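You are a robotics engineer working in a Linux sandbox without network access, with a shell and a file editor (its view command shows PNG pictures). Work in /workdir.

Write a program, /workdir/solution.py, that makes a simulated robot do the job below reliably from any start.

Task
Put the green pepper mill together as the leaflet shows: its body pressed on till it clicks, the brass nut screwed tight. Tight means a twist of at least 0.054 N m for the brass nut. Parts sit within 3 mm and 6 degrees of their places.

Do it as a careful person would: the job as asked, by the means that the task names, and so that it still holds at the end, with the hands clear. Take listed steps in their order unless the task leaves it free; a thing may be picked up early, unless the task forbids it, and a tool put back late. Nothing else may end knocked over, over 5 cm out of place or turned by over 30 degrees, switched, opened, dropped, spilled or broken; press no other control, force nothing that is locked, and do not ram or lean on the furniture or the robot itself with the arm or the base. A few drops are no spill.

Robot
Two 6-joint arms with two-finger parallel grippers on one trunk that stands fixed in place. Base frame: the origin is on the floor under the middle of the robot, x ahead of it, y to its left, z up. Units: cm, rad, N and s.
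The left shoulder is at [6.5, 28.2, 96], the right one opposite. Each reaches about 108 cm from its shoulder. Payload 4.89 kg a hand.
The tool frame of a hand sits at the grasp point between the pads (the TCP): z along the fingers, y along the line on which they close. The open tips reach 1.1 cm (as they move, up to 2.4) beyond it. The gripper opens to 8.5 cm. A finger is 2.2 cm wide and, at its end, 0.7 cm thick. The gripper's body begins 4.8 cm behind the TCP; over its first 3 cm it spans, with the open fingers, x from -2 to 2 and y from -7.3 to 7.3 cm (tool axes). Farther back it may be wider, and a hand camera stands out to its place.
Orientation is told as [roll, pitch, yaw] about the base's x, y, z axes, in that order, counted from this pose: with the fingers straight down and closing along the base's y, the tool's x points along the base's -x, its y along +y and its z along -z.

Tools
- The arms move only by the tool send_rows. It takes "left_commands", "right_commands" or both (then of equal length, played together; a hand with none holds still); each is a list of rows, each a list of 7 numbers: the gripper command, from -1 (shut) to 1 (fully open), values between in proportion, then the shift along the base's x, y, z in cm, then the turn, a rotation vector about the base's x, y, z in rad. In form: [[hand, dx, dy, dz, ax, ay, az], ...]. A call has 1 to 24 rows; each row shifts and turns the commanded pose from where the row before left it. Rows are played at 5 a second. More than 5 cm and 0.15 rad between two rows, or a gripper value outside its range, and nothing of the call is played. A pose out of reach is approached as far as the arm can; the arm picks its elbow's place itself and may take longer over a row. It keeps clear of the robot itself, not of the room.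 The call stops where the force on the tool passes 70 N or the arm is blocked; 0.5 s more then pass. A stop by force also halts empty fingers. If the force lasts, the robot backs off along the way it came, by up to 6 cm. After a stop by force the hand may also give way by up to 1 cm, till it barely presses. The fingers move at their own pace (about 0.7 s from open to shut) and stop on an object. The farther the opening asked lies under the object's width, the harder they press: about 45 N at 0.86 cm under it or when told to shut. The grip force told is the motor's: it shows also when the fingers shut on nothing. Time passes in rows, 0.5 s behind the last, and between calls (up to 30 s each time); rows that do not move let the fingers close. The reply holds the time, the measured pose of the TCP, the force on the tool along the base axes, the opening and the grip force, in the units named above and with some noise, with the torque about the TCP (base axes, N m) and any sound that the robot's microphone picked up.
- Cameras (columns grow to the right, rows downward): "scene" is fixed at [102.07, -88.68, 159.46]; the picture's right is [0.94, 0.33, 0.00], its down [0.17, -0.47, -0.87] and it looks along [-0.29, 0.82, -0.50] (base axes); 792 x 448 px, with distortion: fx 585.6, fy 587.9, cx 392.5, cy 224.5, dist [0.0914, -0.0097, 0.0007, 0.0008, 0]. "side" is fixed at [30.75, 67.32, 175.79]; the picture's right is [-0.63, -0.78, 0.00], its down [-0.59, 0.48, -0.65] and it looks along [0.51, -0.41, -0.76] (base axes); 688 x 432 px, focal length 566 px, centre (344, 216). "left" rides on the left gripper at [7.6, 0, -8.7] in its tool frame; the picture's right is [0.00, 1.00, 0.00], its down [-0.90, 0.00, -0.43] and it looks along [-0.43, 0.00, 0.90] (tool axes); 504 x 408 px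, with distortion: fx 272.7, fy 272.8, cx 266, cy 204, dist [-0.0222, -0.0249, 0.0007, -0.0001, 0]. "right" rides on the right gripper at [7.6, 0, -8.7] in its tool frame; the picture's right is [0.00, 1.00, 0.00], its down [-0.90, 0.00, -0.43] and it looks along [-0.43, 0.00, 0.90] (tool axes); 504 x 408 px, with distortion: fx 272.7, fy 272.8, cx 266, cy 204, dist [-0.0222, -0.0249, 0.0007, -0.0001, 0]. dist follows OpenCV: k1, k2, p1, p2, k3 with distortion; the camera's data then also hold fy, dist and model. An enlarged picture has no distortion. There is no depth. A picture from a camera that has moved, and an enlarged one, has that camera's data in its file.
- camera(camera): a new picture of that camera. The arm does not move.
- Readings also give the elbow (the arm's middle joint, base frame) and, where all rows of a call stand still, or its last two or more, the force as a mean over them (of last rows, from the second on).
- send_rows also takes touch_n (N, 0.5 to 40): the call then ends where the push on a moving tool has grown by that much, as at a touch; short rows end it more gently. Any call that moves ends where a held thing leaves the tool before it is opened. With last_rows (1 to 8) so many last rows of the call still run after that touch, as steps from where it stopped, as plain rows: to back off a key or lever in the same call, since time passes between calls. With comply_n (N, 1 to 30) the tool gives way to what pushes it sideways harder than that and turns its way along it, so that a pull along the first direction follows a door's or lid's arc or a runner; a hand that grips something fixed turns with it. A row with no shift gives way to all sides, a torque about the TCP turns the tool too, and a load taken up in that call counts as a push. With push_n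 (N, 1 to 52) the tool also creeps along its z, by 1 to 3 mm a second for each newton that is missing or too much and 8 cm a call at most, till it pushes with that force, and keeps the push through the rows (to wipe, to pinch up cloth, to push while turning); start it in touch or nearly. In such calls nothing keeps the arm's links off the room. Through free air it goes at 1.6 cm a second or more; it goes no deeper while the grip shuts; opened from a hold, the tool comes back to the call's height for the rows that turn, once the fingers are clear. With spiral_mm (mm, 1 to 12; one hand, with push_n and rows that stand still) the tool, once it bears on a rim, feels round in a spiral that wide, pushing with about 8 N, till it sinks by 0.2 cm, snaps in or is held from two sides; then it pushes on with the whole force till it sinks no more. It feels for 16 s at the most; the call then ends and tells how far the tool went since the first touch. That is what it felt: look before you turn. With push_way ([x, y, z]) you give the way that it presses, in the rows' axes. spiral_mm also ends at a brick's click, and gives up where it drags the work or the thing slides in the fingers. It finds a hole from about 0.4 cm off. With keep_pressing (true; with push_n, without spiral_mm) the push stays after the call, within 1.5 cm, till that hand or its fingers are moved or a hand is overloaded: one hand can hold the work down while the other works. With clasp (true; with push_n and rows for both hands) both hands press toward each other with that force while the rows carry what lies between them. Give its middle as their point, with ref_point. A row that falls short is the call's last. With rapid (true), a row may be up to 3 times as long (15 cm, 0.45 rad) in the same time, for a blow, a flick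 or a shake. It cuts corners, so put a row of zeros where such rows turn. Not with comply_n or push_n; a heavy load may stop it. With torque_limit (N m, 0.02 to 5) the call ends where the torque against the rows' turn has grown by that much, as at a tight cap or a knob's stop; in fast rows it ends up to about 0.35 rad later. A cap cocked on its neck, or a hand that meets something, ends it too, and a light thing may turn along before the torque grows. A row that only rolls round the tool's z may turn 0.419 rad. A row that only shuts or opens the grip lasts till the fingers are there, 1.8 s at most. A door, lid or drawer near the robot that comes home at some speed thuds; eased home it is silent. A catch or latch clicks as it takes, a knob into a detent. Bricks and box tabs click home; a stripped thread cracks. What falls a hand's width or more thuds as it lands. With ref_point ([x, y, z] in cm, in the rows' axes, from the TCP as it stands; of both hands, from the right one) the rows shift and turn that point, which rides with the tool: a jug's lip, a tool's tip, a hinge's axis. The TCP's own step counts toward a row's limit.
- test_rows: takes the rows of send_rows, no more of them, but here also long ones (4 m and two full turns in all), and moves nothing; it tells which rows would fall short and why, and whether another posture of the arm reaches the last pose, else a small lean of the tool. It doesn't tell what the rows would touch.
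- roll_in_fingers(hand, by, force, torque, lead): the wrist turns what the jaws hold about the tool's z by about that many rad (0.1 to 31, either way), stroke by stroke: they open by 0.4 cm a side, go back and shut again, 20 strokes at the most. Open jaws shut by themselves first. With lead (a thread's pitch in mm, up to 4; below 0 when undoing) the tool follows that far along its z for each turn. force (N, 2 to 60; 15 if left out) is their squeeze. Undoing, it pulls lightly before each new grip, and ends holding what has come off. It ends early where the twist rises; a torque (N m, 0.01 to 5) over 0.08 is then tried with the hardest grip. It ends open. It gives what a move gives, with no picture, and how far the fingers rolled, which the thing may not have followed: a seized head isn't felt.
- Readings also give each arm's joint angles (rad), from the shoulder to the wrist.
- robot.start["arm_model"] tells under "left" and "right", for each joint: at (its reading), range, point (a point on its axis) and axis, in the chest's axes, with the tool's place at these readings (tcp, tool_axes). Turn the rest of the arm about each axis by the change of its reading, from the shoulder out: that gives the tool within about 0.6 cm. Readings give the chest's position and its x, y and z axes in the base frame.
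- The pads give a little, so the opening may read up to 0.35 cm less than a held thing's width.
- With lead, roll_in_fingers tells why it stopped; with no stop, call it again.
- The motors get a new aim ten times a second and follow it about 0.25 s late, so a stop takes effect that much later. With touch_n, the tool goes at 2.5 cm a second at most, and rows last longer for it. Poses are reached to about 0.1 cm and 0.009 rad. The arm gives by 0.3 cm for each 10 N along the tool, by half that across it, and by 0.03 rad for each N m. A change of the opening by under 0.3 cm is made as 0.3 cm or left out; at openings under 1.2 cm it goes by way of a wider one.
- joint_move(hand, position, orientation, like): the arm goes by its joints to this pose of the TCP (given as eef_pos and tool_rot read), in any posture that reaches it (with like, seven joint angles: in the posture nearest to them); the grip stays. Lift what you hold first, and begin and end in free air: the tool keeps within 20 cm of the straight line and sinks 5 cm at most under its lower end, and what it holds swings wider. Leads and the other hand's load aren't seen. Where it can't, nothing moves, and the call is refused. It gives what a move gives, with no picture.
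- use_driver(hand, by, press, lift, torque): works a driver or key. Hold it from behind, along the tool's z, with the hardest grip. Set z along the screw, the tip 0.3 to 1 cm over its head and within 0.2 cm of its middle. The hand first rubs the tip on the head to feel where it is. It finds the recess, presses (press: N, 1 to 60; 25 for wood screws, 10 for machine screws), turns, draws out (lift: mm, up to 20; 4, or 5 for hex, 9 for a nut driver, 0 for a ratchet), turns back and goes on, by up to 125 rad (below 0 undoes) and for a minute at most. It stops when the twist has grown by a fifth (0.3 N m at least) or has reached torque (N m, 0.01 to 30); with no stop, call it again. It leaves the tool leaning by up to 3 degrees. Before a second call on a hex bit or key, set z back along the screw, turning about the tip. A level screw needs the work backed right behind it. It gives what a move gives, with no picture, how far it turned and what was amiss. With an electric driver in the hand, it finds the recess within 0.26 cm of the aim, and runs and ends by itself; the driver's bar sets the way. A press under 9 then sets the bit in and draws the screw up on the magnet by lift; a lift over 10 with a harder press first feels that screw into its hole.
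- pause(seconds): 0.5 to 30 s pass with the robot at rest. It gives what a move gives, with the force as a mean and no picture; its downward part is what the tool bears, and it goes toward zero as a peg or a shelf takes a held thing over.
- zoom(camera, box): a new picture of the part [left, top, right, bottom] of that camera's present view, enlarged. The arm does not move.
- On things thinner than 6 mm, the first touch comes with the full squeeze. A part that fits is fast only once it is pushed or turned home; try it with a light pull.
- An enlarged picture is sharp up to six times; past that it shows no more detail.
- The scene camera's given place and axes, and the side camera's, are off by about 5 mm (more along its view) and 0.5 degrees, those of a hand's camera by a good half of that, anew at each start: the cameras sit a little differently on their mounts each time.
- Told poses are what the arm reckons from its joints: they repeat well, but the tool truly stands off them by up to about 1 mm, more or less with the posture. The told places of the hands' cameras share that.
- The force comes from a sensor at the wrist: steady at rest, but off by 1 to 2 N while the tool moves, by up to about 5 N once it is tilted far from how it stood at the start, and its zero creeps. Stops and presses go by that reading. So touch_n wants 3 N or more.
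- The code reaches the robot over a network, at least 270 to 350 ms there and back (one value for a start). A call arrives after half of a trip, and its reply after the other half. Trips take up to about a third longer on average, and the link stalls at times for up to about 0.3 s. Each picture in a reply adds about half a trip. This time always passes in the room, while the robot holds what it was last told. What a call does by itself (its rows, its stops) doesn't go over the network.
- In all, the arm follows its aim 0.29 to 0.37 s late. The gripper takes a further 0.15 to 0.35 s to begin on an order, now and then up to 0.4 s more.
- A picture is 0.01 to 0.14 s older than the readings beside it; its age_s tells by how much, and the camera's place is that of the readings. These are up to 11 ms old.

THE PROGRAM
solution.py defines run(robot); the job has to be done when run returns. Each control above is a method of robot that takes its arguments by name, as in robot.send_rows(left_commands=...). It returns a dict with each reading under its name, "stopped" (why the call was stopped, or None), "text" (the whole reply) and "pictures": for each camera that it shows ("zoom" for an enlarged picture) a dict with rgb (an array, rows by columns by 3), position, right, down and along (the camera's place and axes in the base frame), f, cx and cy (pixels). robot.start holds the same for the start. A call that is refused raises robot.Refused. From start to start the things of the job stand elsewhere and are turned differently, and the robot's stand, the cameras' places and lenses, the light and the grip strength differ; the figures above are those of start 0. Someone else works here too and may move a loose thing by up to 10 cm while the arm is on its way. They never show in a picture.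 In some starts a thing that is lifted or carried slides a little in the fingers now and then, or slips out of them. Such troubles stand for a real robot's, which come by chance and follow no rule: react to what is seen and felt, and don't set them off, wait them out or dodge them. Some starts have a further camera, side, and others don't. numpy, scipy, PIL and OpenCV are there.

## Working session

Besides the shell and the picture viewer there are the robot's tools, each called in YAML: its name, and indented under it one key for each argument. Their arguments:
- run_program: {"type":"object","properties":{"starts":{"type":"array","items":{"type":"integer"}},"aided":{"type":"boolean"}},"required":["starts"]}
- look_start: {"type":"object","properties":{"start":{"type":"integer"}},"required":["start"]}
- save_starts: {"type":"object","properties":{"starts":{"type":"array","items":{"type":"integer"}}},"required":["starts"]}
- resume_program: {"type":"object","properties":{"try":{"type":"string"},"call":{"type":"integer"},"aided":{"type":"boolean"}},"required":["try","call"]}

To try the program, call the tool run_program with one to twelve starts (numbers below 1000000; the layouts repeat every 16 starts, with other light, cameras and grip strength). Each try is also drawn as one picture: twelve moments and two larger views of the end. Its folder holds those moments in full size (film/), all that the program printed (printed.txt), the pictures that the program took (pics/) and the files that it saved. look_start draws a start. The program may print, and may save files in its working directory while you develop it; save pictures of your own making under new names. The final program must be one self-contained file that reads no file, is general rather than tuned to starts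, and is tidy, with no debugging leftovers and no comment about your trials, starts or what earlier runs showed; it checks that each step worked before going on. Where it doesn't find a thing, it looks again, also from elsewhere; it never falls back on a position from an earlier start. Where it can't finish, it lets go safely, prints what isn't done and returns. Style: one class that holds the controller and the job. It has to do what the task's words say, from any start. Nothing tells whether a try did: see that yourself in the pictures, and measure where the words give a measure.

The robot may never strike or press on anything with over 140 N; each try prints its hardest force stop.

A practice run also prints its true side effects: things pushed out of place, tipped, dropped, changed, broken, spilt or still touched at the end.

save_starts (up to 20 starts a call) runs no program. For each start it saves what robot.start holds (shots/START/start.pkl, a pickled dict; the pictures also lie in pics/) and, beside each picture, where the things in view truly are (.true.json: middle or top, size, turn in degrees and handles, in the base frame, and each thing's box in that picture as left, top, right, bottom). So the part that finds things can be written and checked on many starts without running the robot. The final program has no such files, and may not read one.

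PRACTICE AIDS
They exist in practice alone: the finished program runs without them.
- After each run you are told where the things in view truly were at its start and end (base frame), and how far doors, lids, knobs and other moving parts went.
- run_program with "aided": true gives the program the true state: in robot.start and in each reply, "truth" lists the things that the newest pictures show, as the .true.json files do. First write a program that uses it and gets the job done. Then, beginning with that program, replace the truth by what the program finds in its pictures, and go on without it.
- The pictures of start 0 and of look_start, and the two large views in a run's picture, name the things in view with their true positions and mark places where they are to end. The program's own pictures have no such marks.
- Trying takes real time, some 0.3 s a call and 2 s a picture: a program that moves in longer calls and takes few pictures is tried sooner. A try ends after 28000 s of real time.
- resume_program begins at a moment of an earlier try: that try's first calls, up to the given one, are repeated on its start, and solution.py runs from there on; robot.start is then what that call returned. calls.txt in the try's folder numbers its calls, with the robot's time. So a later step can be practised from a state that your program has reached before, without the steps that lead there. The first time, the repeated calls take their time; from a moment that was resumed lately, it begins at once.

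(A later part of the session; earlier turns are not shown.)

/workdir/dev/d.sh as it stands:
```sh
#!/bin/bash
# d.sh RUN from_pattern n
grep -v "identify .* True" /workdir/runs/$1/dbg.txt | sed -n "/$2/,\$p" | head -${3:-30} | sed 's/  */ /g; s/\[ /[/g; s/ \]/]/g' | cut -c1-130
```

run_program:
  starts: [136,137,138,139,140,141,142,143,144,145,146,147]
  aided: true

```text
start 136: the program ran to its end; ended at 715 s after 298 calls; force stops 0; side effects: none; picture: runs/043_start136/film.png
truly, at the start (base frame, cm): mill foot middle [71.6, -1.1, 91.3], turned -163.0 degrees; mill shaft middle [73.1, -16.7, 99.7], turned -56.0 degrees; grinding ring middle [60.9, -20.9, 90.9], turned 143.0 degrees; mill spring middle [64.0, 3.8, 91.2], turned -34.0 degrees; shaft guide middle [57.7, 12.9, 91.3], turned -180.0 degrees; green mill top middle [65.8, 11.7, 92.2], turned 38.0 degrees; green mill body middle [74.4, 10.5, 95.6], turned -88.0 degrees; brass nut middle [64.1, -9.6, 90.8], turned -144.0 degrees; shaft rack middle [73.1, -16.7, 90.9], turned -56.0 degrees; dish cloth middle [66.7, -38.2, 90.1], its own corners [[54.6, -25.8, 90.3], [54.1, -49.5, 90.1], [78.0, -50.1, 90.1], [78.5, -26.4, 90.1]], 100% lying open; leaflet middle [66.6, 38.8, 103.3], turned -87.0 degrees
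truly, at the end (base frame, cm): mill foot middle [71.7, -1.2, 91.3], turned -163.0 degrees; mill shaft middle [71.7, -1.1, 99.6], turned -73.0 degrees; grinding ring middle [71.7, -1.2, 92.5], turned 159.0 degrees; mill spring middle [71.7, -1.1, 94.4], turned -60.0 degrees; shaft guide middle [71.7, -1.1, 102.9], turned 168.0 degrees; green mill top middle [71.7, -1.1, 105.3], turned 18.0 degrees; green mill body middle [71.7, -1.2, 97.2], turned -92.0 degrees; brass nut middle [71.7, -1.1, 108.3], turned -170.0 degrees; leaflet middle [66.6, 38.8, 103.3], turned -87.0 degrees
truly, parts that move: salt mill nut turns from 0 (shut) to 180 (open) degrees: 0 at the start, 0 to 0 on the way, 0 at the end; salt mill head turns from 0 (shut) to 360 (open) degrees: 0 at the start, 0 to 0 on the way, 0 at the end; kitchen scale tare button slides from 0 (shut) to 2 (open) mm: -0 at the start, -0 to -0 on the way, -0 at the end; kettle switch turns from 0 (shut) to 14 (open) degrees: 0 at the start, 0 to 0 on the way, 0 at the end

start 137: the program ran to its end; ended at 915 s after 393 calls; force stops 0; side effects: none; picture: runs/043_start137/film.png
truly, at the start (base frame, cm): mill foot middle [65.4, 13.0, 91.3], turned 62.0 degrees; mill shaft middle [73.6, -5.1, 99.7], turned -122.0 degrees; grinding ring middle [57.2, 14.9, 90.9], turned 162.0 degrees; mill spring middle [72.6, 2.8, 91.2], turned 71.0 degrees; shaft guide middle [64.1, 0.4, 91.3], turned 71.0 degrees; green mill top middle [65.7, 22.3, 92.2], turned 9.0 degrees; green mill body middle [74.7, 21.1, 95.6], turned -87.0 degrees; brass nut middle [57.5, 4.0, 90.8], turned -60.0 degrees; leaflet middle [68.0, 49.0, 103.3], turned -90.0 degrees; dish cloth middle [66.7, -28.2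, 90.1], its own corners [[54.6, -15.8, 90.3], [54.1, -39.5, 90.1], [78.0, -40.1, 90.1], [78.5, -16.4, 90.1]], 100% lying open; shaft rack middle [73.6, -5.1, 90.9], turned -122.0 degrees
truly, at the end (base frame, cm): mill foot middle [60.5, -8.0, 91.3], turned 47.0 degrees; mill shaft middle [60.5, -8.0, 99.6], turned -124.0 degrees; grinding ring middle [60.6, -8.0, 92.5], turned 135.0 degrees; mill spring middle [60.5, -7.9, 94.4], turned 21.0 degrees; shaft guide middle [60.5, -8.0, 102.9], turned 55.0 degrees; green mill top middle [60.5, -8.0, 105.3], turned -125.0 degrees; green mill body middle [60.5, -8.0, 97.2], turned -140.0 degrees; brass nut middle [60.5, -8.0, 108.3], turned -79.0 degrees; leaflet middle [68.0, 49.0, 103.3], turned -90.0 degrees; dish cloth middle [66.7, -28.2, 90.1], its own corners [[54.6, -15.8, 90.3], [54.1, -39.5, 90.1], [78.0, -40.1, 90.1], [78.5, -16.4, 90.1]], 100% lying open
truly, parts that move: salt mill nut turns from 0 (shut) to 180 (open) degrees: 0 at the start, 0 to 0 on the way, 0 at the end; salt mill head turns from 0 (shut) to 360 (open) degrees: 0 at the start, 0 to 0 on the way, 0 at the end; kitchen scale tare button slides from 0 (shut) to 2 (open) mm: -0 at the start, -0 to -0 on the way, -0 at the end
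Trouble: the ring slipped out of the fingers.
Trouble: the nut isn't where it was.

start 138: the program ran to its end; ended at 514 s after 288 calls; force stops 0; side effects: none; picture: runs/043_start138/film.png
truly, at the start (base frame, cm): mill foot middle [63.8, -3.9, 91.3], turned 6.0 degrees; mill shaft middle [79.4, -3.7, 99.7], turned -109.0 degrees; grinding ring middle [62.1, 15.1, 90.9], turned 112.0 degrees; mill spring middle [66.5, -18.5, 91.2], turned 66.0 degrees; shaft guide middle [64.1, 3.9, 91.3], turned 87.0 degrees; green mill top middle [71.9, 13.9, 92.2], turned 121.0 degrees; green mill body middle [80.0, 14.0, 95.6], turned -90.0 degrees; brass nut middle [74.1, 5.2, 90.8], turned -17.0 degrees; dish cloth middle [71.7, -33.2, 90.1], its own corners [[59.6, -20.8, 90.3], [59.1, -44.5, 90.1], [83.0, -45.1, 90.1], [83.5, -21.4, 90.1]], 100% lying open; leaflet middle [71.4, 42.8, 103.3], turned -88.0 degrees; shaft rack middle [79.4, -3.7, 90.9], turned -109.0 degrees
truly, at the end (base frame, cm): mill foot middle [63.8, -3.9, 91.3], turned 6.0 degrees; mill shaft middle [63.8, -3.9, 99.6], turned -124.0 degrees; grinding ring middle [63.7, -3.9, 92.5], turned 98.0 degrees; mill spring middle [65.8, -12.9, 91.2], turned 103.0 degrees; shaft guide middle [64.1, 3.9, 91.3], turned 87.0 degrees; green mill top middle [71.9, 13.9, 92.2], turned 121.0 degrees; green mill body middle [80.0, 14.0, 95.6], turned -90.0 degrees; brass nut middle [74.1, 5.2, 90.8], turned -17.0 degrees; leaflet middle [71.4, 42.8, 103.3], turned -88.0 degrees
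truly, parts that move: salt mill head turns from 0 (shut) to 360 (open) degrees: 0 at the start, 0 to 0 on the way, 0 at the end; salt mill nut turns from 0 (shut) to 180 (open) degrees: 0 at the start, 0 to 0 on the way, 0 at the end
Trouble: the spring stays 1.1 cm above its seat.
Trouble: the spring isn't where it was.
Trouble: the fingers didn't get the spring.
Trouble: the spring isn't where it was.
Trouble: the left arm can't go there.
Not done: put on the spring, put on the body, press the body home, put on the guide, put on the top, put on the nut, tighten the nut.

start 139: the program ran to its end; ended at 812 s after 328 calls; force stops 0; side effects: none; picture: runs/043_start139/film.png
truly, at the start (base frame, cm): mill foot middle [81.4, -1.0, 91.3], turned 13.0 degrees; mill shaft middle [87.2, -10.2, 99.7], turned -80.0 degrees; grinding ring middle [73.1, -7.8, 90.9], turned -121.0 degrees; mill spring middle [77.9, -15.4, 91.2], turned -49.0 degrees; shaft guide middle [74.7, 15.3, 91.3], turned -6.0 degrees; green mill top middle [72.1, 6.4, 92.2], turned 54.0 degrees; green mill body middle [84.7, 13.9, 92.7], turned -120.0 degrees; brass nut middle [87.1, -17.9, 90.8], turned 90.0 degrees
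truly, at the end (base frame, cm): mill foot middle [72.7, -1.2, 91.3], turned -47.0 degrees; mill shaft middle [72.7, -1.2, 99.6], turned -51.0 degrees; grinding ring middle [72.7, -1.2, 92.5], turned -133.0 degrees; mill spring middle [72.8, -1.1, 94.4], turned -23.0 degrees; shaft guide middle [72.7, -1.1, 102.9], turned -67.0 degrees; green mill top middle [72.7, -1.1, 105.3], turned 129.0 degrees; green mill body middle [72.7, -1.2, 97.2], turned 152.0 degrees; brass nut middle [72.7, -1.1, 108.3], turned 114.0 degrees
truly, parts that move: kitchen scale tare button slides from 0 (shut) to 2 (open) mm: -0 at the start, -0 to -0 on the way, -0 at the end; salt mill head turns from 0 (shut) to 360 (open) degrees: 0 at the start, 0 to 0 on the way, 0 at the end; salt mill nut turns from 0 (shut) to 180 (open) degrees: 0 at the start, 0 to 0 on the way, 0 at the end; kettle switch turns from 0 (shut) to 14 (open) degrees: 0 at the start, 0 to 0 on the way, 0 at the end

start 140: the program ran to its end; ended at 770 s after 337 calls; force stops 0; side effects: none; picture: runs/043_start140/film.png
truly, at the start (base frame, cm): mill foot middle [81.8, 9.9, 91.3], turned -166.0 degrees; mill shaft middle [89.0, 0.4, 99.7], turned -81.0 degrees; grinding ring middle [77.9, -1.7, 90.9], turned 16.0 degrees; mill spring middle [76.8, -6.9, 91.2], turned 176.0 degrees; shaft guide middle [72.2, 12.0, 91.3], turned 12.0 degrees; green mill top middle [76.9, 24.4, 92.2], turned 68.0 degrees; green mill body middle [89.7, 22.4, 95.6], turned -94.0 degrees; brass nut middle [86.5, -8.3, 90.8], turned -61.0 degrees
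truly, at the end (base frame, cm): mill foot middle [73.8, 4.7, 91.3], turned -166.0 degrees; mill shaft middle [73.8, 4.7, 99.6], turned -58.0 degrees; grinding ring middle [73.7, 4.7, 92.5], turned -30.0 degrees; mill spring middle [73.8, 4.6, 94.4], turned -168.0 degrees; shaft guide middle [73.8, 4.7, 102.9], turned 14.0 degrees; green mill top middle [73.8, 4.7, 105.3], turned 32.0 degrees; green mill body middle [73.8, 4.7, 97.2], turned -81.0 degrees; brass nut middle [73.8, 4.7, 108.3], turned -45.0 degrees
truly, parts that move: kitchen scale tare button slides from 0 (shut) to 2 (open) mm: -0 at the start, -0 to -0 on the way, -0 at the end; salt mill nut turns from 0 (shut) to 180 (open) degrees: 0 at the start, 0 to 0 on the way, 0 at the end; salt mill head turns from 0 (shut) to 360 (open) degrees: 0 at the start, 0 to 0 on the way, 0 at the end; kettle switch turns from 0 (shut) to 14 (open) degrees: 0 at the start, 0 to 0 on the way, 0 at the end

start 141: the program ran to its end; ended at 778 s after 327 calls; force stops 0; side effects: none; picture: runs/043_start141/film.png
truly, at the start (base frame, cm): mill foot middle [81.6, 1.8, 91.3], turned 61.0 degrees; mill shaft middle [85.2, -11.8, 99.7], turned -90.0 degrees; grinding ring middle [75.4, -14.4, 90.9], turned 110.0 degrees; mill spring middle [67.5, 7.6, 91.2], turned 136.0 degrees; shaft guide middle [68.8, 13.7, 91.3], turned 69.0 degrees; green mill top middle [71.7, -5.2, 92.2], turned 33.0 degrees; green mill body middle [79.4, 14.1, 92.7], turned -53.0 degrees; brass nut middle [68.3, 3.0, 90.8], turned -119.0 degrees; dish cloth middle [76.7, -33.2, 90.1], its own corners [[64.6, -20.8, 90.3], [64.1, -44.5, 90.1], [88.0, -45.1, 90.1], [88.5, -21.4, 90.1]], 100% lying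 open; shaft rack middle [85.2, -11.8, 90.9], turned -90.0 degrees
truly, at the end (base frame, cm): mill foot middle [68.5, -12.6, 91.3], turned 61.0 degrees; mill shaft middle [68.5, -12.6, 99.6], turned -88.0 degrees; grinding ring middle [68.4, -12.6, 92.5], turned 40.0 degrees; mill spring middle [68.5, -12.7, 94.4], turned 155.0 degrees; shaft guide middle [68.5, -12.7, 102.9], turned 55.0 degrees; green mill top middle [68.5, -12.7, 105.3], turned 92.0 degrees; green mill body middle [68.5, -12.6, 97.2], turned 137.0 degrees; brass nut middle [68.5, -12.7, 108.3], turned -145.0 degrees
truly, parts that move: salt mill head turns from 0 (shut) to 360 (open) degrees: 0 at the start, 0 to 0 on the way, 0 at the end; salt mill nut turns from 0 (shut) to 180 (open) degrees: 0 at the start, 0 to 0 on the way, 0 at the end; kettle switch turns from 0 (shut) to 14 (open) degrees: 0 at the start, 0 to 0 on the way, 0 at the end; kitchen scale tare button slides from 0 (shut) to 2 (open) mm: -0 at the start, -0 to -0 on the way, -0 at the end

start 142: the program ran to its end; ended at 513 s after 266 calls; force stops 0; side effects: none; picture: runs/043_start142/film.png
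truly, at the start (base frame, cm): mill foot middle [85.7, 5.9, 91.3], turned -87.0 degrees; mill shaft middle [86.0, -5.0, 99.7], turned -64.0 degrees; grinding ring middle [73.5, -10.5, 90.9], turned 54.0 degrees; mill spring middle [79.5, -14.3, 91.2], turned 60.0 degrees; shaft guide middle [74.6, 2.0, 91.3], turned -92.0 degrees; green mill top middle [76.1, 16.8, 92.2], turned -19.0 degrees; green mill body middle [85.1, 16.5, 92.7], turned 83.0 degrees; brass nut middle [78.8, 10.5, 90.8], turned 86.0 degrees; leaflet middle [81.0, 44.6, 103.3], turned -94.0 degrees; dish cloth middle [81.7, -33.2, 90.1], its own corners [[69.6, -20.8, 90.3], [69.1, -44.5, 90.1], [93.0, -45.1, 90.1], [93.5, -21.4, 90.1]], 100% lying open
truly, at the end (base frame, cm): mill foot middle [90.6, -14.9, 91.3], turned -87.0 degrees; mill shaft middle [90.6, -14.9, 99.6], turned -59.0 degrees; grinding ring middle [90.7, -14.9, 92.5], turned 70.0 degrees; mill spring middle [90.6, -14.9, 94.4], turned 100.0 degrees; shaft guide middle [77.5, 7.2, 91.3], turned -91.0 degrees; green mill top middle [76.1, 16.8, 92.2], turned -19.0 degrees; green mill body middle [80.9, 5.9, 92.7], turned 167.0 degrees; brass nut middle [78.8, 10.5, 90.8], turned 86.0 degrees
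truly, parts that move: salt mill head turns from 0 (shut) to 360 (open) degrees: 0 at the start, 0 to 0 on the way, 0 at the end; salt mill nut turns from 0 (shut) to 180 (open) degrees: 0 at the start, 0 to 0 on the way, 0 at the end; kitchen scale tare button slides from 0 (shut) to 2 (open) mm: -0 at the start, -0 to -0 on the way, -0 at the end; kettle switch turns from 0 (shut) to 14 (open) degrees: 0 at the start, 0 to 0 on the way, 0 at the end
Trouble: the foot slipped out of the fingers.
Trouble: the body slipped out of the fingers.
Trouble: no hand can get at the body.
Trouble: no hand can get at the body.
Trouble: no hand can get at the body.
Trouble: no hand can get at the body.
Not done: put on the body, press the body home, put on the guide, put on the top, put on the nut, tighten the nut.

start 143: the program ran to its end; ended at 813 s after 333 calls; force stops 0; side effects: none; picture: runs/043_start143/film.png
truly, at the start (base frame, cm): mill foot middle [77.7, -9.0, 91.3], turned -4.0 degrees; mill shaft middle [79.8, -17.5, 99.7], turned -90.0 degrees; grinding ring middle [68.9, -26.8, 90.9], turned 148.0 degrees; mill spring middle [69.3, -2.4, 91.2], turned -173.0 degrees; shaft guide middle [62.4, -14.7, 91.3], turned -97.0 degrees; green mill top middle [68.7, 7.4, 92.2], turned 8.0 degrees; green mill body middle [78.1, 6.9, 92.7], turned -175.0 degrees; brass nut middle [71.1, -18.0, 90.8], turned 110.0 degrees; dish cloth middle [71.7, -43.2, 90.1], its own corners [[59.6, -30.8, 90.3], [59.1, -54.4, 90.1], [83.0, -55.1, 90.1], [83.5, -31.4, 90.1]], 100% lying open; leaflet middle [71.1, 33.1, 103.3], turned -90.0 degrees; shaft rack middle [79.8, -17.5, 90.9], turned -90.0 degrees; oven glove middle [95.1, -43.9, 91.4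], turned -85.0 degrees
truly, at the end (base frame, cm): mill foot middle [77.7, -9.0, 91.3], turned -4.0 degrees; mill shaft middle [77.7, -9.1, 99.6], turned -87.0 degrees; grinding ring middle [77.7, -9.1, 92.5], turned -137.0 degrees; mill spring middle [77.6, -9.1, 94.4], turned 166.0 degrees; shaft guide middle [77.8, -9.1, 102.9], turned -85.0 degrees; green mill top middle [77.8, -9.1, 105.3], turned 5.0 degrees; green mill body middle [77.7, -9.0, 97.2], turned 174.0 degrees; brass nut middle [77.7, -9.1, 108.3], turned 124.0 degrees; leaflet middle [71.1, 33.1, 103.3], turned -90.0 degrees
truly, parts that move: salt mill nut turns from 0 (shut) to 180 (open) degrees: 0 at the start, 0 to 0 on the way, 0 at the end; salt mill head turns from 0 (shut) to 360 (open) degrees: 0 at the start, 0 to 0 on the way, 0 at the end; kitchen scale tare button slides from 0 (shut) to 2 (open) mm: -0 at the start, -0 to -0 on the way, -0 at the end

start 144: the program ran to its end; ended at 773 s after 330 calls; force stops 0; side effects: none; picture: runs/043_start144/film.png
truly, at the start (base frame, cm): mill foot middle [82.5, 7.3, 91.3], turned -104.0 degrees; mill shaft middle [90.5, -10.0, 99.7], turned -90.0 degrees; grinding ring middle [87.2, 19.5, 90.9], turned -161.0 degrees; mill spring middle [81.2, -18.9, 91.2], turned -92.0 degrees; shaft guide middle [71.6, 19.5, 91.3], turned 53.0 degrees; green mill top middle [72.6, 3.8, 92.2], turned 130.0 degrees; green mill body middle [78.8, -9.2, 92.7], turned 110.0 degrees; brass nut middle [83.5, 0.8, 90.8], turned 7.0 degrees; leaflet middle [82.2, 46.9, 103.3], turned -89.0 degrees
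truly, at the end (base frame, cm): mill foot middle [73.5, 12.0, 91.3], turned -104.0 degrees; mill shaft middle [73.4, 12.0, 99.6], turned -52.0 degrees; grinding ring middle [73.5, 12.0, 92.5], turned 122.0 degrees; mill spring middle [73.5, 12.1, 94.4], turned -167.0 degrees; shaft guide middle [73.5, 12.0, 102.9], turned 66.0 degrees; green mill top middle [73.5, 12.0, 105.3], turned 129.0 degrees; green mill body middle [73.5, 12.0, 97.2], turned -152.0 degrees; brass nut middle [73.4, 12.0, 108.3], turned -1.0 degrees
truly, parts that move: salt mill head turns from 0 (shut) to 360 (open) degrees: 0 at the start, 0 to 0 on the way, 0 at the end; salt mill nut turns from 0 (shut) to 180 (open) degrees: 0 at the start, 0 to 0 on the way, 0 at the end; kitchen scale tare button slides from 0 (shut) to 2 (open) mm: -0 at the start, -0 to -0 on the way, -0 at the end; kettle switch turns from 0 (shut) to 14 (open) degrees: 0 at the start, 0 to 0 on the way, 0 at the end

start 145: the program ran to its end; ended at 816 s after 335 calls; force stops 0; side effects: none; picture: runs/043_start145/film.png
truly, at the start (base frame, cm): mill foot middle [71.3, 0.0, 91.3], turned -156.0 degrees; mill shaft middle [75.5, -10.0, 99.7], turned -90.0 degrees; grinding ring middle [73.6, -17.8, 90.9], turned -76.0 degrees; mill spring middle [64.6, -3.7, 91.2], turned -131.0 degrees; shaft guide middle [61.8, -9.8, 91.3], turned 154.0 degrees; green mill top middle [72.0, 11.0, 92.2], turned -32.0 degrees; green mill body middle [56.5, 17.5, 92.7], turned -53.0 degrees; brass nut middle [60.1, -16.7, 90.8], turned -128.0 degrees; dish cloth middle [66.7, -33.2, 90.1], its own corners [[54.6, -20.8, 90.3], [54.1, -44.5, 90.1], [78.0, -45.1, 90.1], [78.5, -21.4, 90.1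]], 100% lying open; shaft rack middle [75.5, -10.0, 90.9], turned -90.0 degrees; leaflet middle [65.2, 46.9, 103.3], turned -88.0 degrees
truly, at the end (base frame, cm): mill foot middle [71.3, 0.0, 91.3], turned -156.0 degrees; mill shaft middle [71.4, 0.0, 99.6], turned -82.0 degrees; grinding ring middle [71.4, -0.1, 92.5], turned -150.0 degrees; mill spring middle [71.4, 0.0, 94.4], turned -170.0 degrees; shaft guide middle [71.3, 0.0, 102.9], turned 177.0 degrees; green mill top middle [71.3, 0.0, 105.3], turned 8.0 degrees; green mill body middle [71.3, 0.0, 97.2], turned -157.0 degrees; brass nut middle [71.4, 0.0, 108.3], turned -124.0 degrees; leaflet middle [65.2, 46.9, 103.3], turned -88.0 degrees; dish cloth middle [66.7, -33.2, 90.1], its own corners [[54.6, -20.8, 90.3], [54.1, -44.5, 90.1], [78.0, -45.1, 90.1], [78.5, -21.4, 90.1]], 100% lying open
truly, parts that move: salt mill nut turns from 0 (shut) to 180 (open) degrees: 0 at the start, 0 to 0 on the way, 0 at the end; salt mill head turns from 0 (shut) to 360 (open) degrees: 0 at the start, 0 to 0 on the way, 0 at the end; kettle switch turns from 0 (shut) to 14 (open) degrees: 0 at the start, 0 to 0 on the way, 0 at the end; kitchen scale tare button slides from 0 (shut) to 2 (open) mm: -0 at the start, -0 to -0 on the way, -0 at the end
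Trouble: the body isn't where it was.

start 146: the program ran to its end; ended at 759 s after 328 calls; force stops 0; side effects: none; picture: runs/043_start146/film.png
truly, at the start (base frame, cm): mill foot middle [81.8, 5.8, 91.3], turned -6.0 degrees; mill shaft middle [85.5, -5.0, 99.7], turned -90.0 degrees; grinding ring middle [65.0, 17.0, 90.9], turned 167.0 degrees; mill spring middle [75.0, -0.5, 91.2], turned 56.0 degrees; shaft guide middle [68.1, -4.2, 91.3], turned -24.0 degrees; green mill top middle [74.2, 15.2, 92.2], turned -161.0 degrees; green mill body middle [67.1, 5.8, 92.7], turned 168.0 degrees; brass nut middle [84.5, 23.0, 90.8], turned -151.0 degrees; leaflet middle [75.3, 50.7, 103.3], turned -87.0 degrees
truly, at the end (base frame, cm): mill foot middle [70.0, 22.7, 91.3], turned -36.0 degrees; mill shaft middle [70.0, 22.7, 99.6], turned -67.0 degrees; grinding ring middle [70.0, 22.7, 92.5], turned 154.0 degrees; mill spring middle [70.0, 22.6, 94.4], turned -25.0 degrees; shaft guide middle [70.0, 22.7, 102.9], turned 23.0 degrees; green mill top middle [70.0, 22.7, 105.3], turned -157.0 degrees; green mill body middle [70.0, 22.7, 97.2], turned -133.0 degrees; brass nut middle [70.0, 22.7, 108.3], turned -169.0 degrees
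truly, parts that move: salt mill head turns from 0 (shut) to 360 (open) degrees: 0 at the start, 0 to 0 on the way, 0 at the end; salt mill nut turns from 0 (shut) to 180 (open) degrees: 0 at the start, 0 to 0 on the way, 0 at the end; kitchen scale tare button slides from 0 (shut) to 2 (open) mm: -0 at the start, -0 to -0 on the way, -0 at the end; kettle switch turns from 0 (shut) to 14 (open) degrees: 0 at the start, 0 to 0 on the way, 0 at the end

start 147: the program ran to its end; ended at 900 s after 412 calls; force stops 0; side effects: none; picture: runs/043_start147/film.png
truly, at the start (base frame, cm): mill foot middle [78.2, -2.5, 91.3], turned 174.0 degrees; mill shaft middle [71.8, -11.9, 99.7], turned -98.0 degrees; grinding ring middle [70.0, -22.2, 90.9], turned 29.0 degrees; mill spring middle [71.8, -5.4, 91.2], turned 11.0 degrees; shaft guide middle [79.5, -10.3, 91.3], turned 3.0 degrees; green mill top middle [69.2, 11.4, 92.2], turned 39.0 degrees; green mill body middle [79.9, 10.8, 92.7], turned -49.0 degrees; brass nut middle [67.6, 2.9, 90.8], turned 62.0 degrees; leaflet middle [76.5, 40.6, 103.3], turned -92.0 degrees; shaft rack middle [71.8, -11.9, 90.9], turned -98.0 degrees; dish cloth middle [76.7, -38.2, 90.1], its own corners [[64.6, -25.8, 90.3], [64.1, -49.5, 90.1], [88.0, -50.1, 90.1], [88.5, -26.4, 90.1]], 100% lying open
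truly, at the end (base frame, cm): mill foot middle [79.3, -19.4, 91.3], turned -152.0 degrees; mill shaft middle [79.3, -19.4, 99.6], turned -66.0 degrees; grinding ring middle [79.3, -19.3, 92.5], turned 37.0 degrees; mill spring middle [79.4, -19.3, 94.4], turned 30.0 degrees; shaft guide middle [79.4, -19.4, 102.9], turned -11.0 degrees; green mill top middle [79.4, -19.4, 105.3], turned 25.0 degrees; green mill body middle [79.3, -19.4, 97.2], turned -180.0 degrees; brass nut middle [79.3, -19.4, 108.3], turned 39.0 degrees
truly, parts that move: salt mill nut turns from 0 (shut) to 180 (open) degrees: 0 at the start, 0 to 0 on the way, 0 at the end; salt mill head turns from 0 (shut) to 360 (open) degrees: 0 at the start, 0 to 0 on the way, 0 at the end; kitchen scale tare button slides from 0 (shut) to 2 (open) mm: -0 at the start, -0 to -0 on the way, -0 at the end; kettle switch turns from 0 (shut) to 14 (open) degrees: 0 at the start, 0 to 0 on the way, 0 at the end
Trouble: the foot slipped out of the fingers.
Trouble: the ring slipped out of the fingers.
Trouble: the spring isn't where it was.
```

```bash
cd /workdir; dev/d.sh 043_start138 "add spring" 70 | grep -v "track foot"
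```

```text
[99|178] == add spring
[103|183] pick spring right tilt 42 world 42 [65.72 -18.79 93.25]
 track spring #46 [0.95 0.96] err[-0.07 -0.22 -0.02] lean 0/0
 track spring #47 [0.96 0.98] err[-0.07 -0.24 -0.02] lean 0/0
 track spring #48 [0.91 0.79] err[-0.06 -0.26 -0.02] lean 0/0
 opening 1.48 31.7
 hold #48 [] [0. 0. 0.] 0.0 err[-0.12 -0.24 -0.] lean 0/0
 carry 27 rows; from [65.65 -18.96 97.22] z [7. 7. 12. 17. 23. 24. 24.]
 SEES own spring True #49 [0.64] vis 0.40
 hold #49 [] [0. 0. 0.] 0.0 err[-0.06 -0.21 1.08] lean 0/5
 hold #49 [] [0. 0. 0.] 0.0 err[-0.12 -0.17 1.12] lean 0/5
 [124|230] lowered, short 1.09 [0.6, -1.1, 0.8] [63.68 -4.08 93.24]
 hold #49 [] [0. 0. 0.] 0.0 err[-0.02 -0.23 1.07] lean 0/5
 [127|234] lowered, short 1.09 [0.2, -2.1, 0.8] [63.68 -4.08 93.24]
 hold #49 [] [0. 0. 0.] 0.0 err[-0.13 -0.18 1.06] lean 0/5
 [130|239] lowered, short 1.05 [0.3, -1.7, 0.1] [63.77 -4.05 93.24]
 hold #49 [] [0. 0. 0.] 0.0 err[-0.03 -0.23 1.11] lean 0/5
 [133|244] lowered, short 1.09 [1.0, -1.6, 0.9] [63.58 -4.11 93.24]
 hold #49 [] [0. 0. 0.] 0.0 err[-0.07 -0.24 1.06] lean 0/4
 [136|248] lowered, short 1.08 [0.3, -1.7, 0.9] [63.65 -3.99 93.24]
 hold #49 [] [0. 0. 0.] 0.0 err[-0.09 -0.23 1.06] lean 0/4
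 [139|253] lowered, short 1.08 [-0.4, -2.1, 1.2] [63.71 -4.18 93.24]
Trouble: the spring stays 1.1 cm above its seat.
 hold #49 [] [0. 0. 0.] 0.0 err[-0.08 -0.25 1.09] lean 0/4
 hold #49 [] [0. 0. 0.] 0.0 err[-0.08 -0.25 1.09] lean 0/4
 carry 24 rows; from [62.99 -4.59 114.32] z [24. 24. 20. 14. 9. 7.]
 hold #49 [] [0. 0. 0.] 0.0 err[-0.06 -0.25 1.08] lean 0/4
 hold #49 [] [0. 0. 0.] 0.0 err[-0.13 -0.23 1.06] lean 0/4
 [146|270] lowered, short 1.15 [0.3, -1.6, -0.5] [66.44 -18.76 89.98]
 hold #49 [] [0. 0. 0.] 0.0 err[-0.14 -0.18 1.13] lean 0/4
 carry 9 rows; from [65.53 -18.99 97.35] z [7. 7. 7.]
 hold #49 [] [0. 0. 0.] 0.0 err[-0.09 -0.17 1.08] lean 0/4
 hold #49 [] [0. 0. 0.] 0.0 err[-0.08 -0.25 1.12] lean 0/4
 [152|281] lowered, short 1.12 [0.4, -1.6, 0.2] [75.25 -14. 89.98]
 hold #49 [] [0. 0. 0.] 0.0 err[-0.09 -0.18 1.06] lean 0/3
 carry 9 rows; from [74.56 -14.41 97.28] z [7. 7. 7.]
 hold #49 [] [0. 0. 0.] 0.0 err[-0.07 -0.2 1.13] lean 0/4
 hold #49 [] [0. 0. 0.] 0.0 err[-0.1 -0.2 1.09] lean 0/4
 [158|292] lowered, short 1.14 [0.3, -1.2, 1.2] [65.5 -13.5 89.98]
[184|332] pick spring right tilt 42 world 42 [65.46 -13.85 94.33]
 track spring #63 [0.61 0.63] err[0.08 -1.4 1.07] lean 0/0
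 track spring #64 [0.37 0.01] err[0.08 -1.4 1.07] lean 0/0
Trouble: the spring isn't where it was.
[213|383] pick spring right tilt 42 world 42 [64.6 -13.53 94.33]
 track spring #78 [0.8 0.82] err[-0.4 -0.8 1.07] lean 0/0
 track spring #79 [0.61 0.42] err[-0.42 -0.82 1.07] lean 0/0
 track spring #80 [0.54 0.39] err[-0.42 -0.81 1.07] lean 0/0
Trouble: the fingers didn't get the spring.
[251|448] pick spring left tilt 42 world 42 [64.04 -12.75 94.33]
 track spring #95 [0.8 0.8] err[-1.77 0.76 1.07] lean 0/0
 track spring #96 [0.38 0.] err[-1.77 0.76 1.07] lean 0/0
Trouble: the spring isn't where it was.
[280|493] pick spring left tilt 42 world 42 [64.67 -12.89 94.33]
 track spring #110 [0.85 0.85] err[-0.38 -0.71 1.07] lean 0/0
Trouble: the left arm can't go there.
Not done: put on the spring, put on the body, press the body home, put on the guide, put on the top, put on the nut, tighten the n
[284|502] == clear_hands
```

```bash
cd /workdir; grep -h SLIP runs/043*/dbg.txt; grep -v "track\|hold\|identify .* True" runs/043_start142/dbg.txt | cut -c1-140 | sed 's/  */ /g' | head -50
```

```text
    SLIP ring [56.9  15.1  93.85] lean 0 edge 52.75 0.0 31.4
    SLIP foot [72.47 -3.81 97.98] lean 0 edge 67.25 0.0 24.6
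    SLIP body [ 84.19   1.14 107.74] lean 91 edge 67.25 0.0 25.2
    SLIP foot [79.57 -5.22 98.  ] lean 0 edge 62.5 0.0 26.0
    SLIP ring [ 79.37 -19.48 101.9 ] lean 0 edge 62.5 0.6 41.0
[0|0] == map_counter
[33|47] == place_foot
[33|47] pick foot right tilt 20 world 20 [85.6 5.85 94.09]
 opening 4.41 34.1
 stopped send_rows stopped in row 18 (right hand): the held thing left the tool; the commanded pose is now the measured one
 SLIP foot [72.47 -3.81 97.98] lean 0 edge 67.25 0.0 24.6
Trouble: the foot slipped out of the fingers.
 site [73.27 -0.61 89.96] risk 20.9 edge 67.25
[74|131] == add shaft
[78|145] pick shaft right tilt 40 world 40 [85.02 -5.27 98.78]
 opening 0.59 32.7
 FINDHOLD #47 [0.23 0.31 0.23 0.25 0.27 0.23 0.23 0.23 0.27 0.2 0.58 0.58 0.2 0.58 0.59 0.21 0.58 0.59 0.55] [1.56 0.01 1.83] 0.2 err[-
 carry FALLBACK 11 rows; from [ 85.15 -5.25 101.85] z [17. 16. 16.]
 SEES own shaft True #49 [0.77] vis 0.92
 [103|182] lowered, short 0.83 [-1.3, 1.0, 1.3] [73.28 -0.61 90.5 ]
 [104|185] felt, short 0.06 [-1.0, 0.0, 2.5]
 [107|188] seated shaft True #52 [0.69] err[-0.12 0.09 -0.1 ] lean 0/0
[107|188] == add ring
[111|194] pick ring right tilt 42 world 42 [ 72.64 -10.67 93.43]
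 opening 3.55 33.7
 carry 20 rows; from [ 72.74 -10.66 97.42] z [ 7. 10. 16. 22. 24.]
 SEES own ring True #60 [0.63] vis 0.36
 [135|238] lowered, short 0.81 [-0.4, -0.4, 0.3] [73.36 -0.55 91.49]
 [136|241] felt, short 0.05 [-1.1, 1.0, 6.2]
 [139|245] seated ring True #63 [0.91] err[-0.04 0.05 -0.11] lean 0/0
[139|245] == add spring
[143|250] pick spring right tilt 42 world 42 [ 78.57 -14.51 93.21]
 opening 1.4 19.1
 carry 24 rows; from [ 78.58 -14.44 97.2 ] z [ 7. 9. 14. 20. 24. 24.]
 SEES own spring True #69 [0.61] vis 0.33
 [162|294] lowered, short 0.09 [-0.1, 0.4, 2.3] [73.34 -0.56 93.15]
 [165|297] seated spring True #70 [0.68] err[-0.06 0.04 -0.05] lean 0/0
[165|297] == add body
[184|353] pick body right tilt 135 world 44 [84.95 16.08 93.33]
 opening 4.1 33.7
 heard : thud
 stopped send_rows stopped in row 11 (right hand): the held thing left the tool; the commanded pose is now the measured one
 SLIP body [ 84.19 1.14 107.74] lean 91 edge 67.25 0.0 25.2
Trouble: the body slipped out of the fingers.
Trouble: no hand can get at the body.
Trouble: no hand can get at the body.
Trouble: no hand can get at the body.
Trouble: no hand can get at the body.
Not done: put on the body, press the body home, put on the guide, put on the top, put on the nut, tighten the nut.
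[265|501] == clear_hands
```

```bash
cd /workdir; ls; wc -l src/*; cat build.sh
```

```text
build.sh
dev
pics
runs
shots
solution.py
src
src_037
start0
summ.py
    22 src/a_head.py
    57 src/a_shapes.py
   184 src/b_geom.py
   121 src/c_cam.py
   176 src/d_fit.py
   158 src/e_find.py
   193 src/e_grasp.py
   204 src/f_job.py
   128 src/g_move.py
   320 src/h_look.py
   369 src/i_steps.py
  1932 total
#!/bin/bash
cd /workdir; cat src/[a-z]_*.py > solution.py
[ "$1" = dev ] && cat dev/addon.py >> solution.py
python -c "import ast;ast.parse(open('/workdir/solution.py').read())" && wc -l solution.py
```

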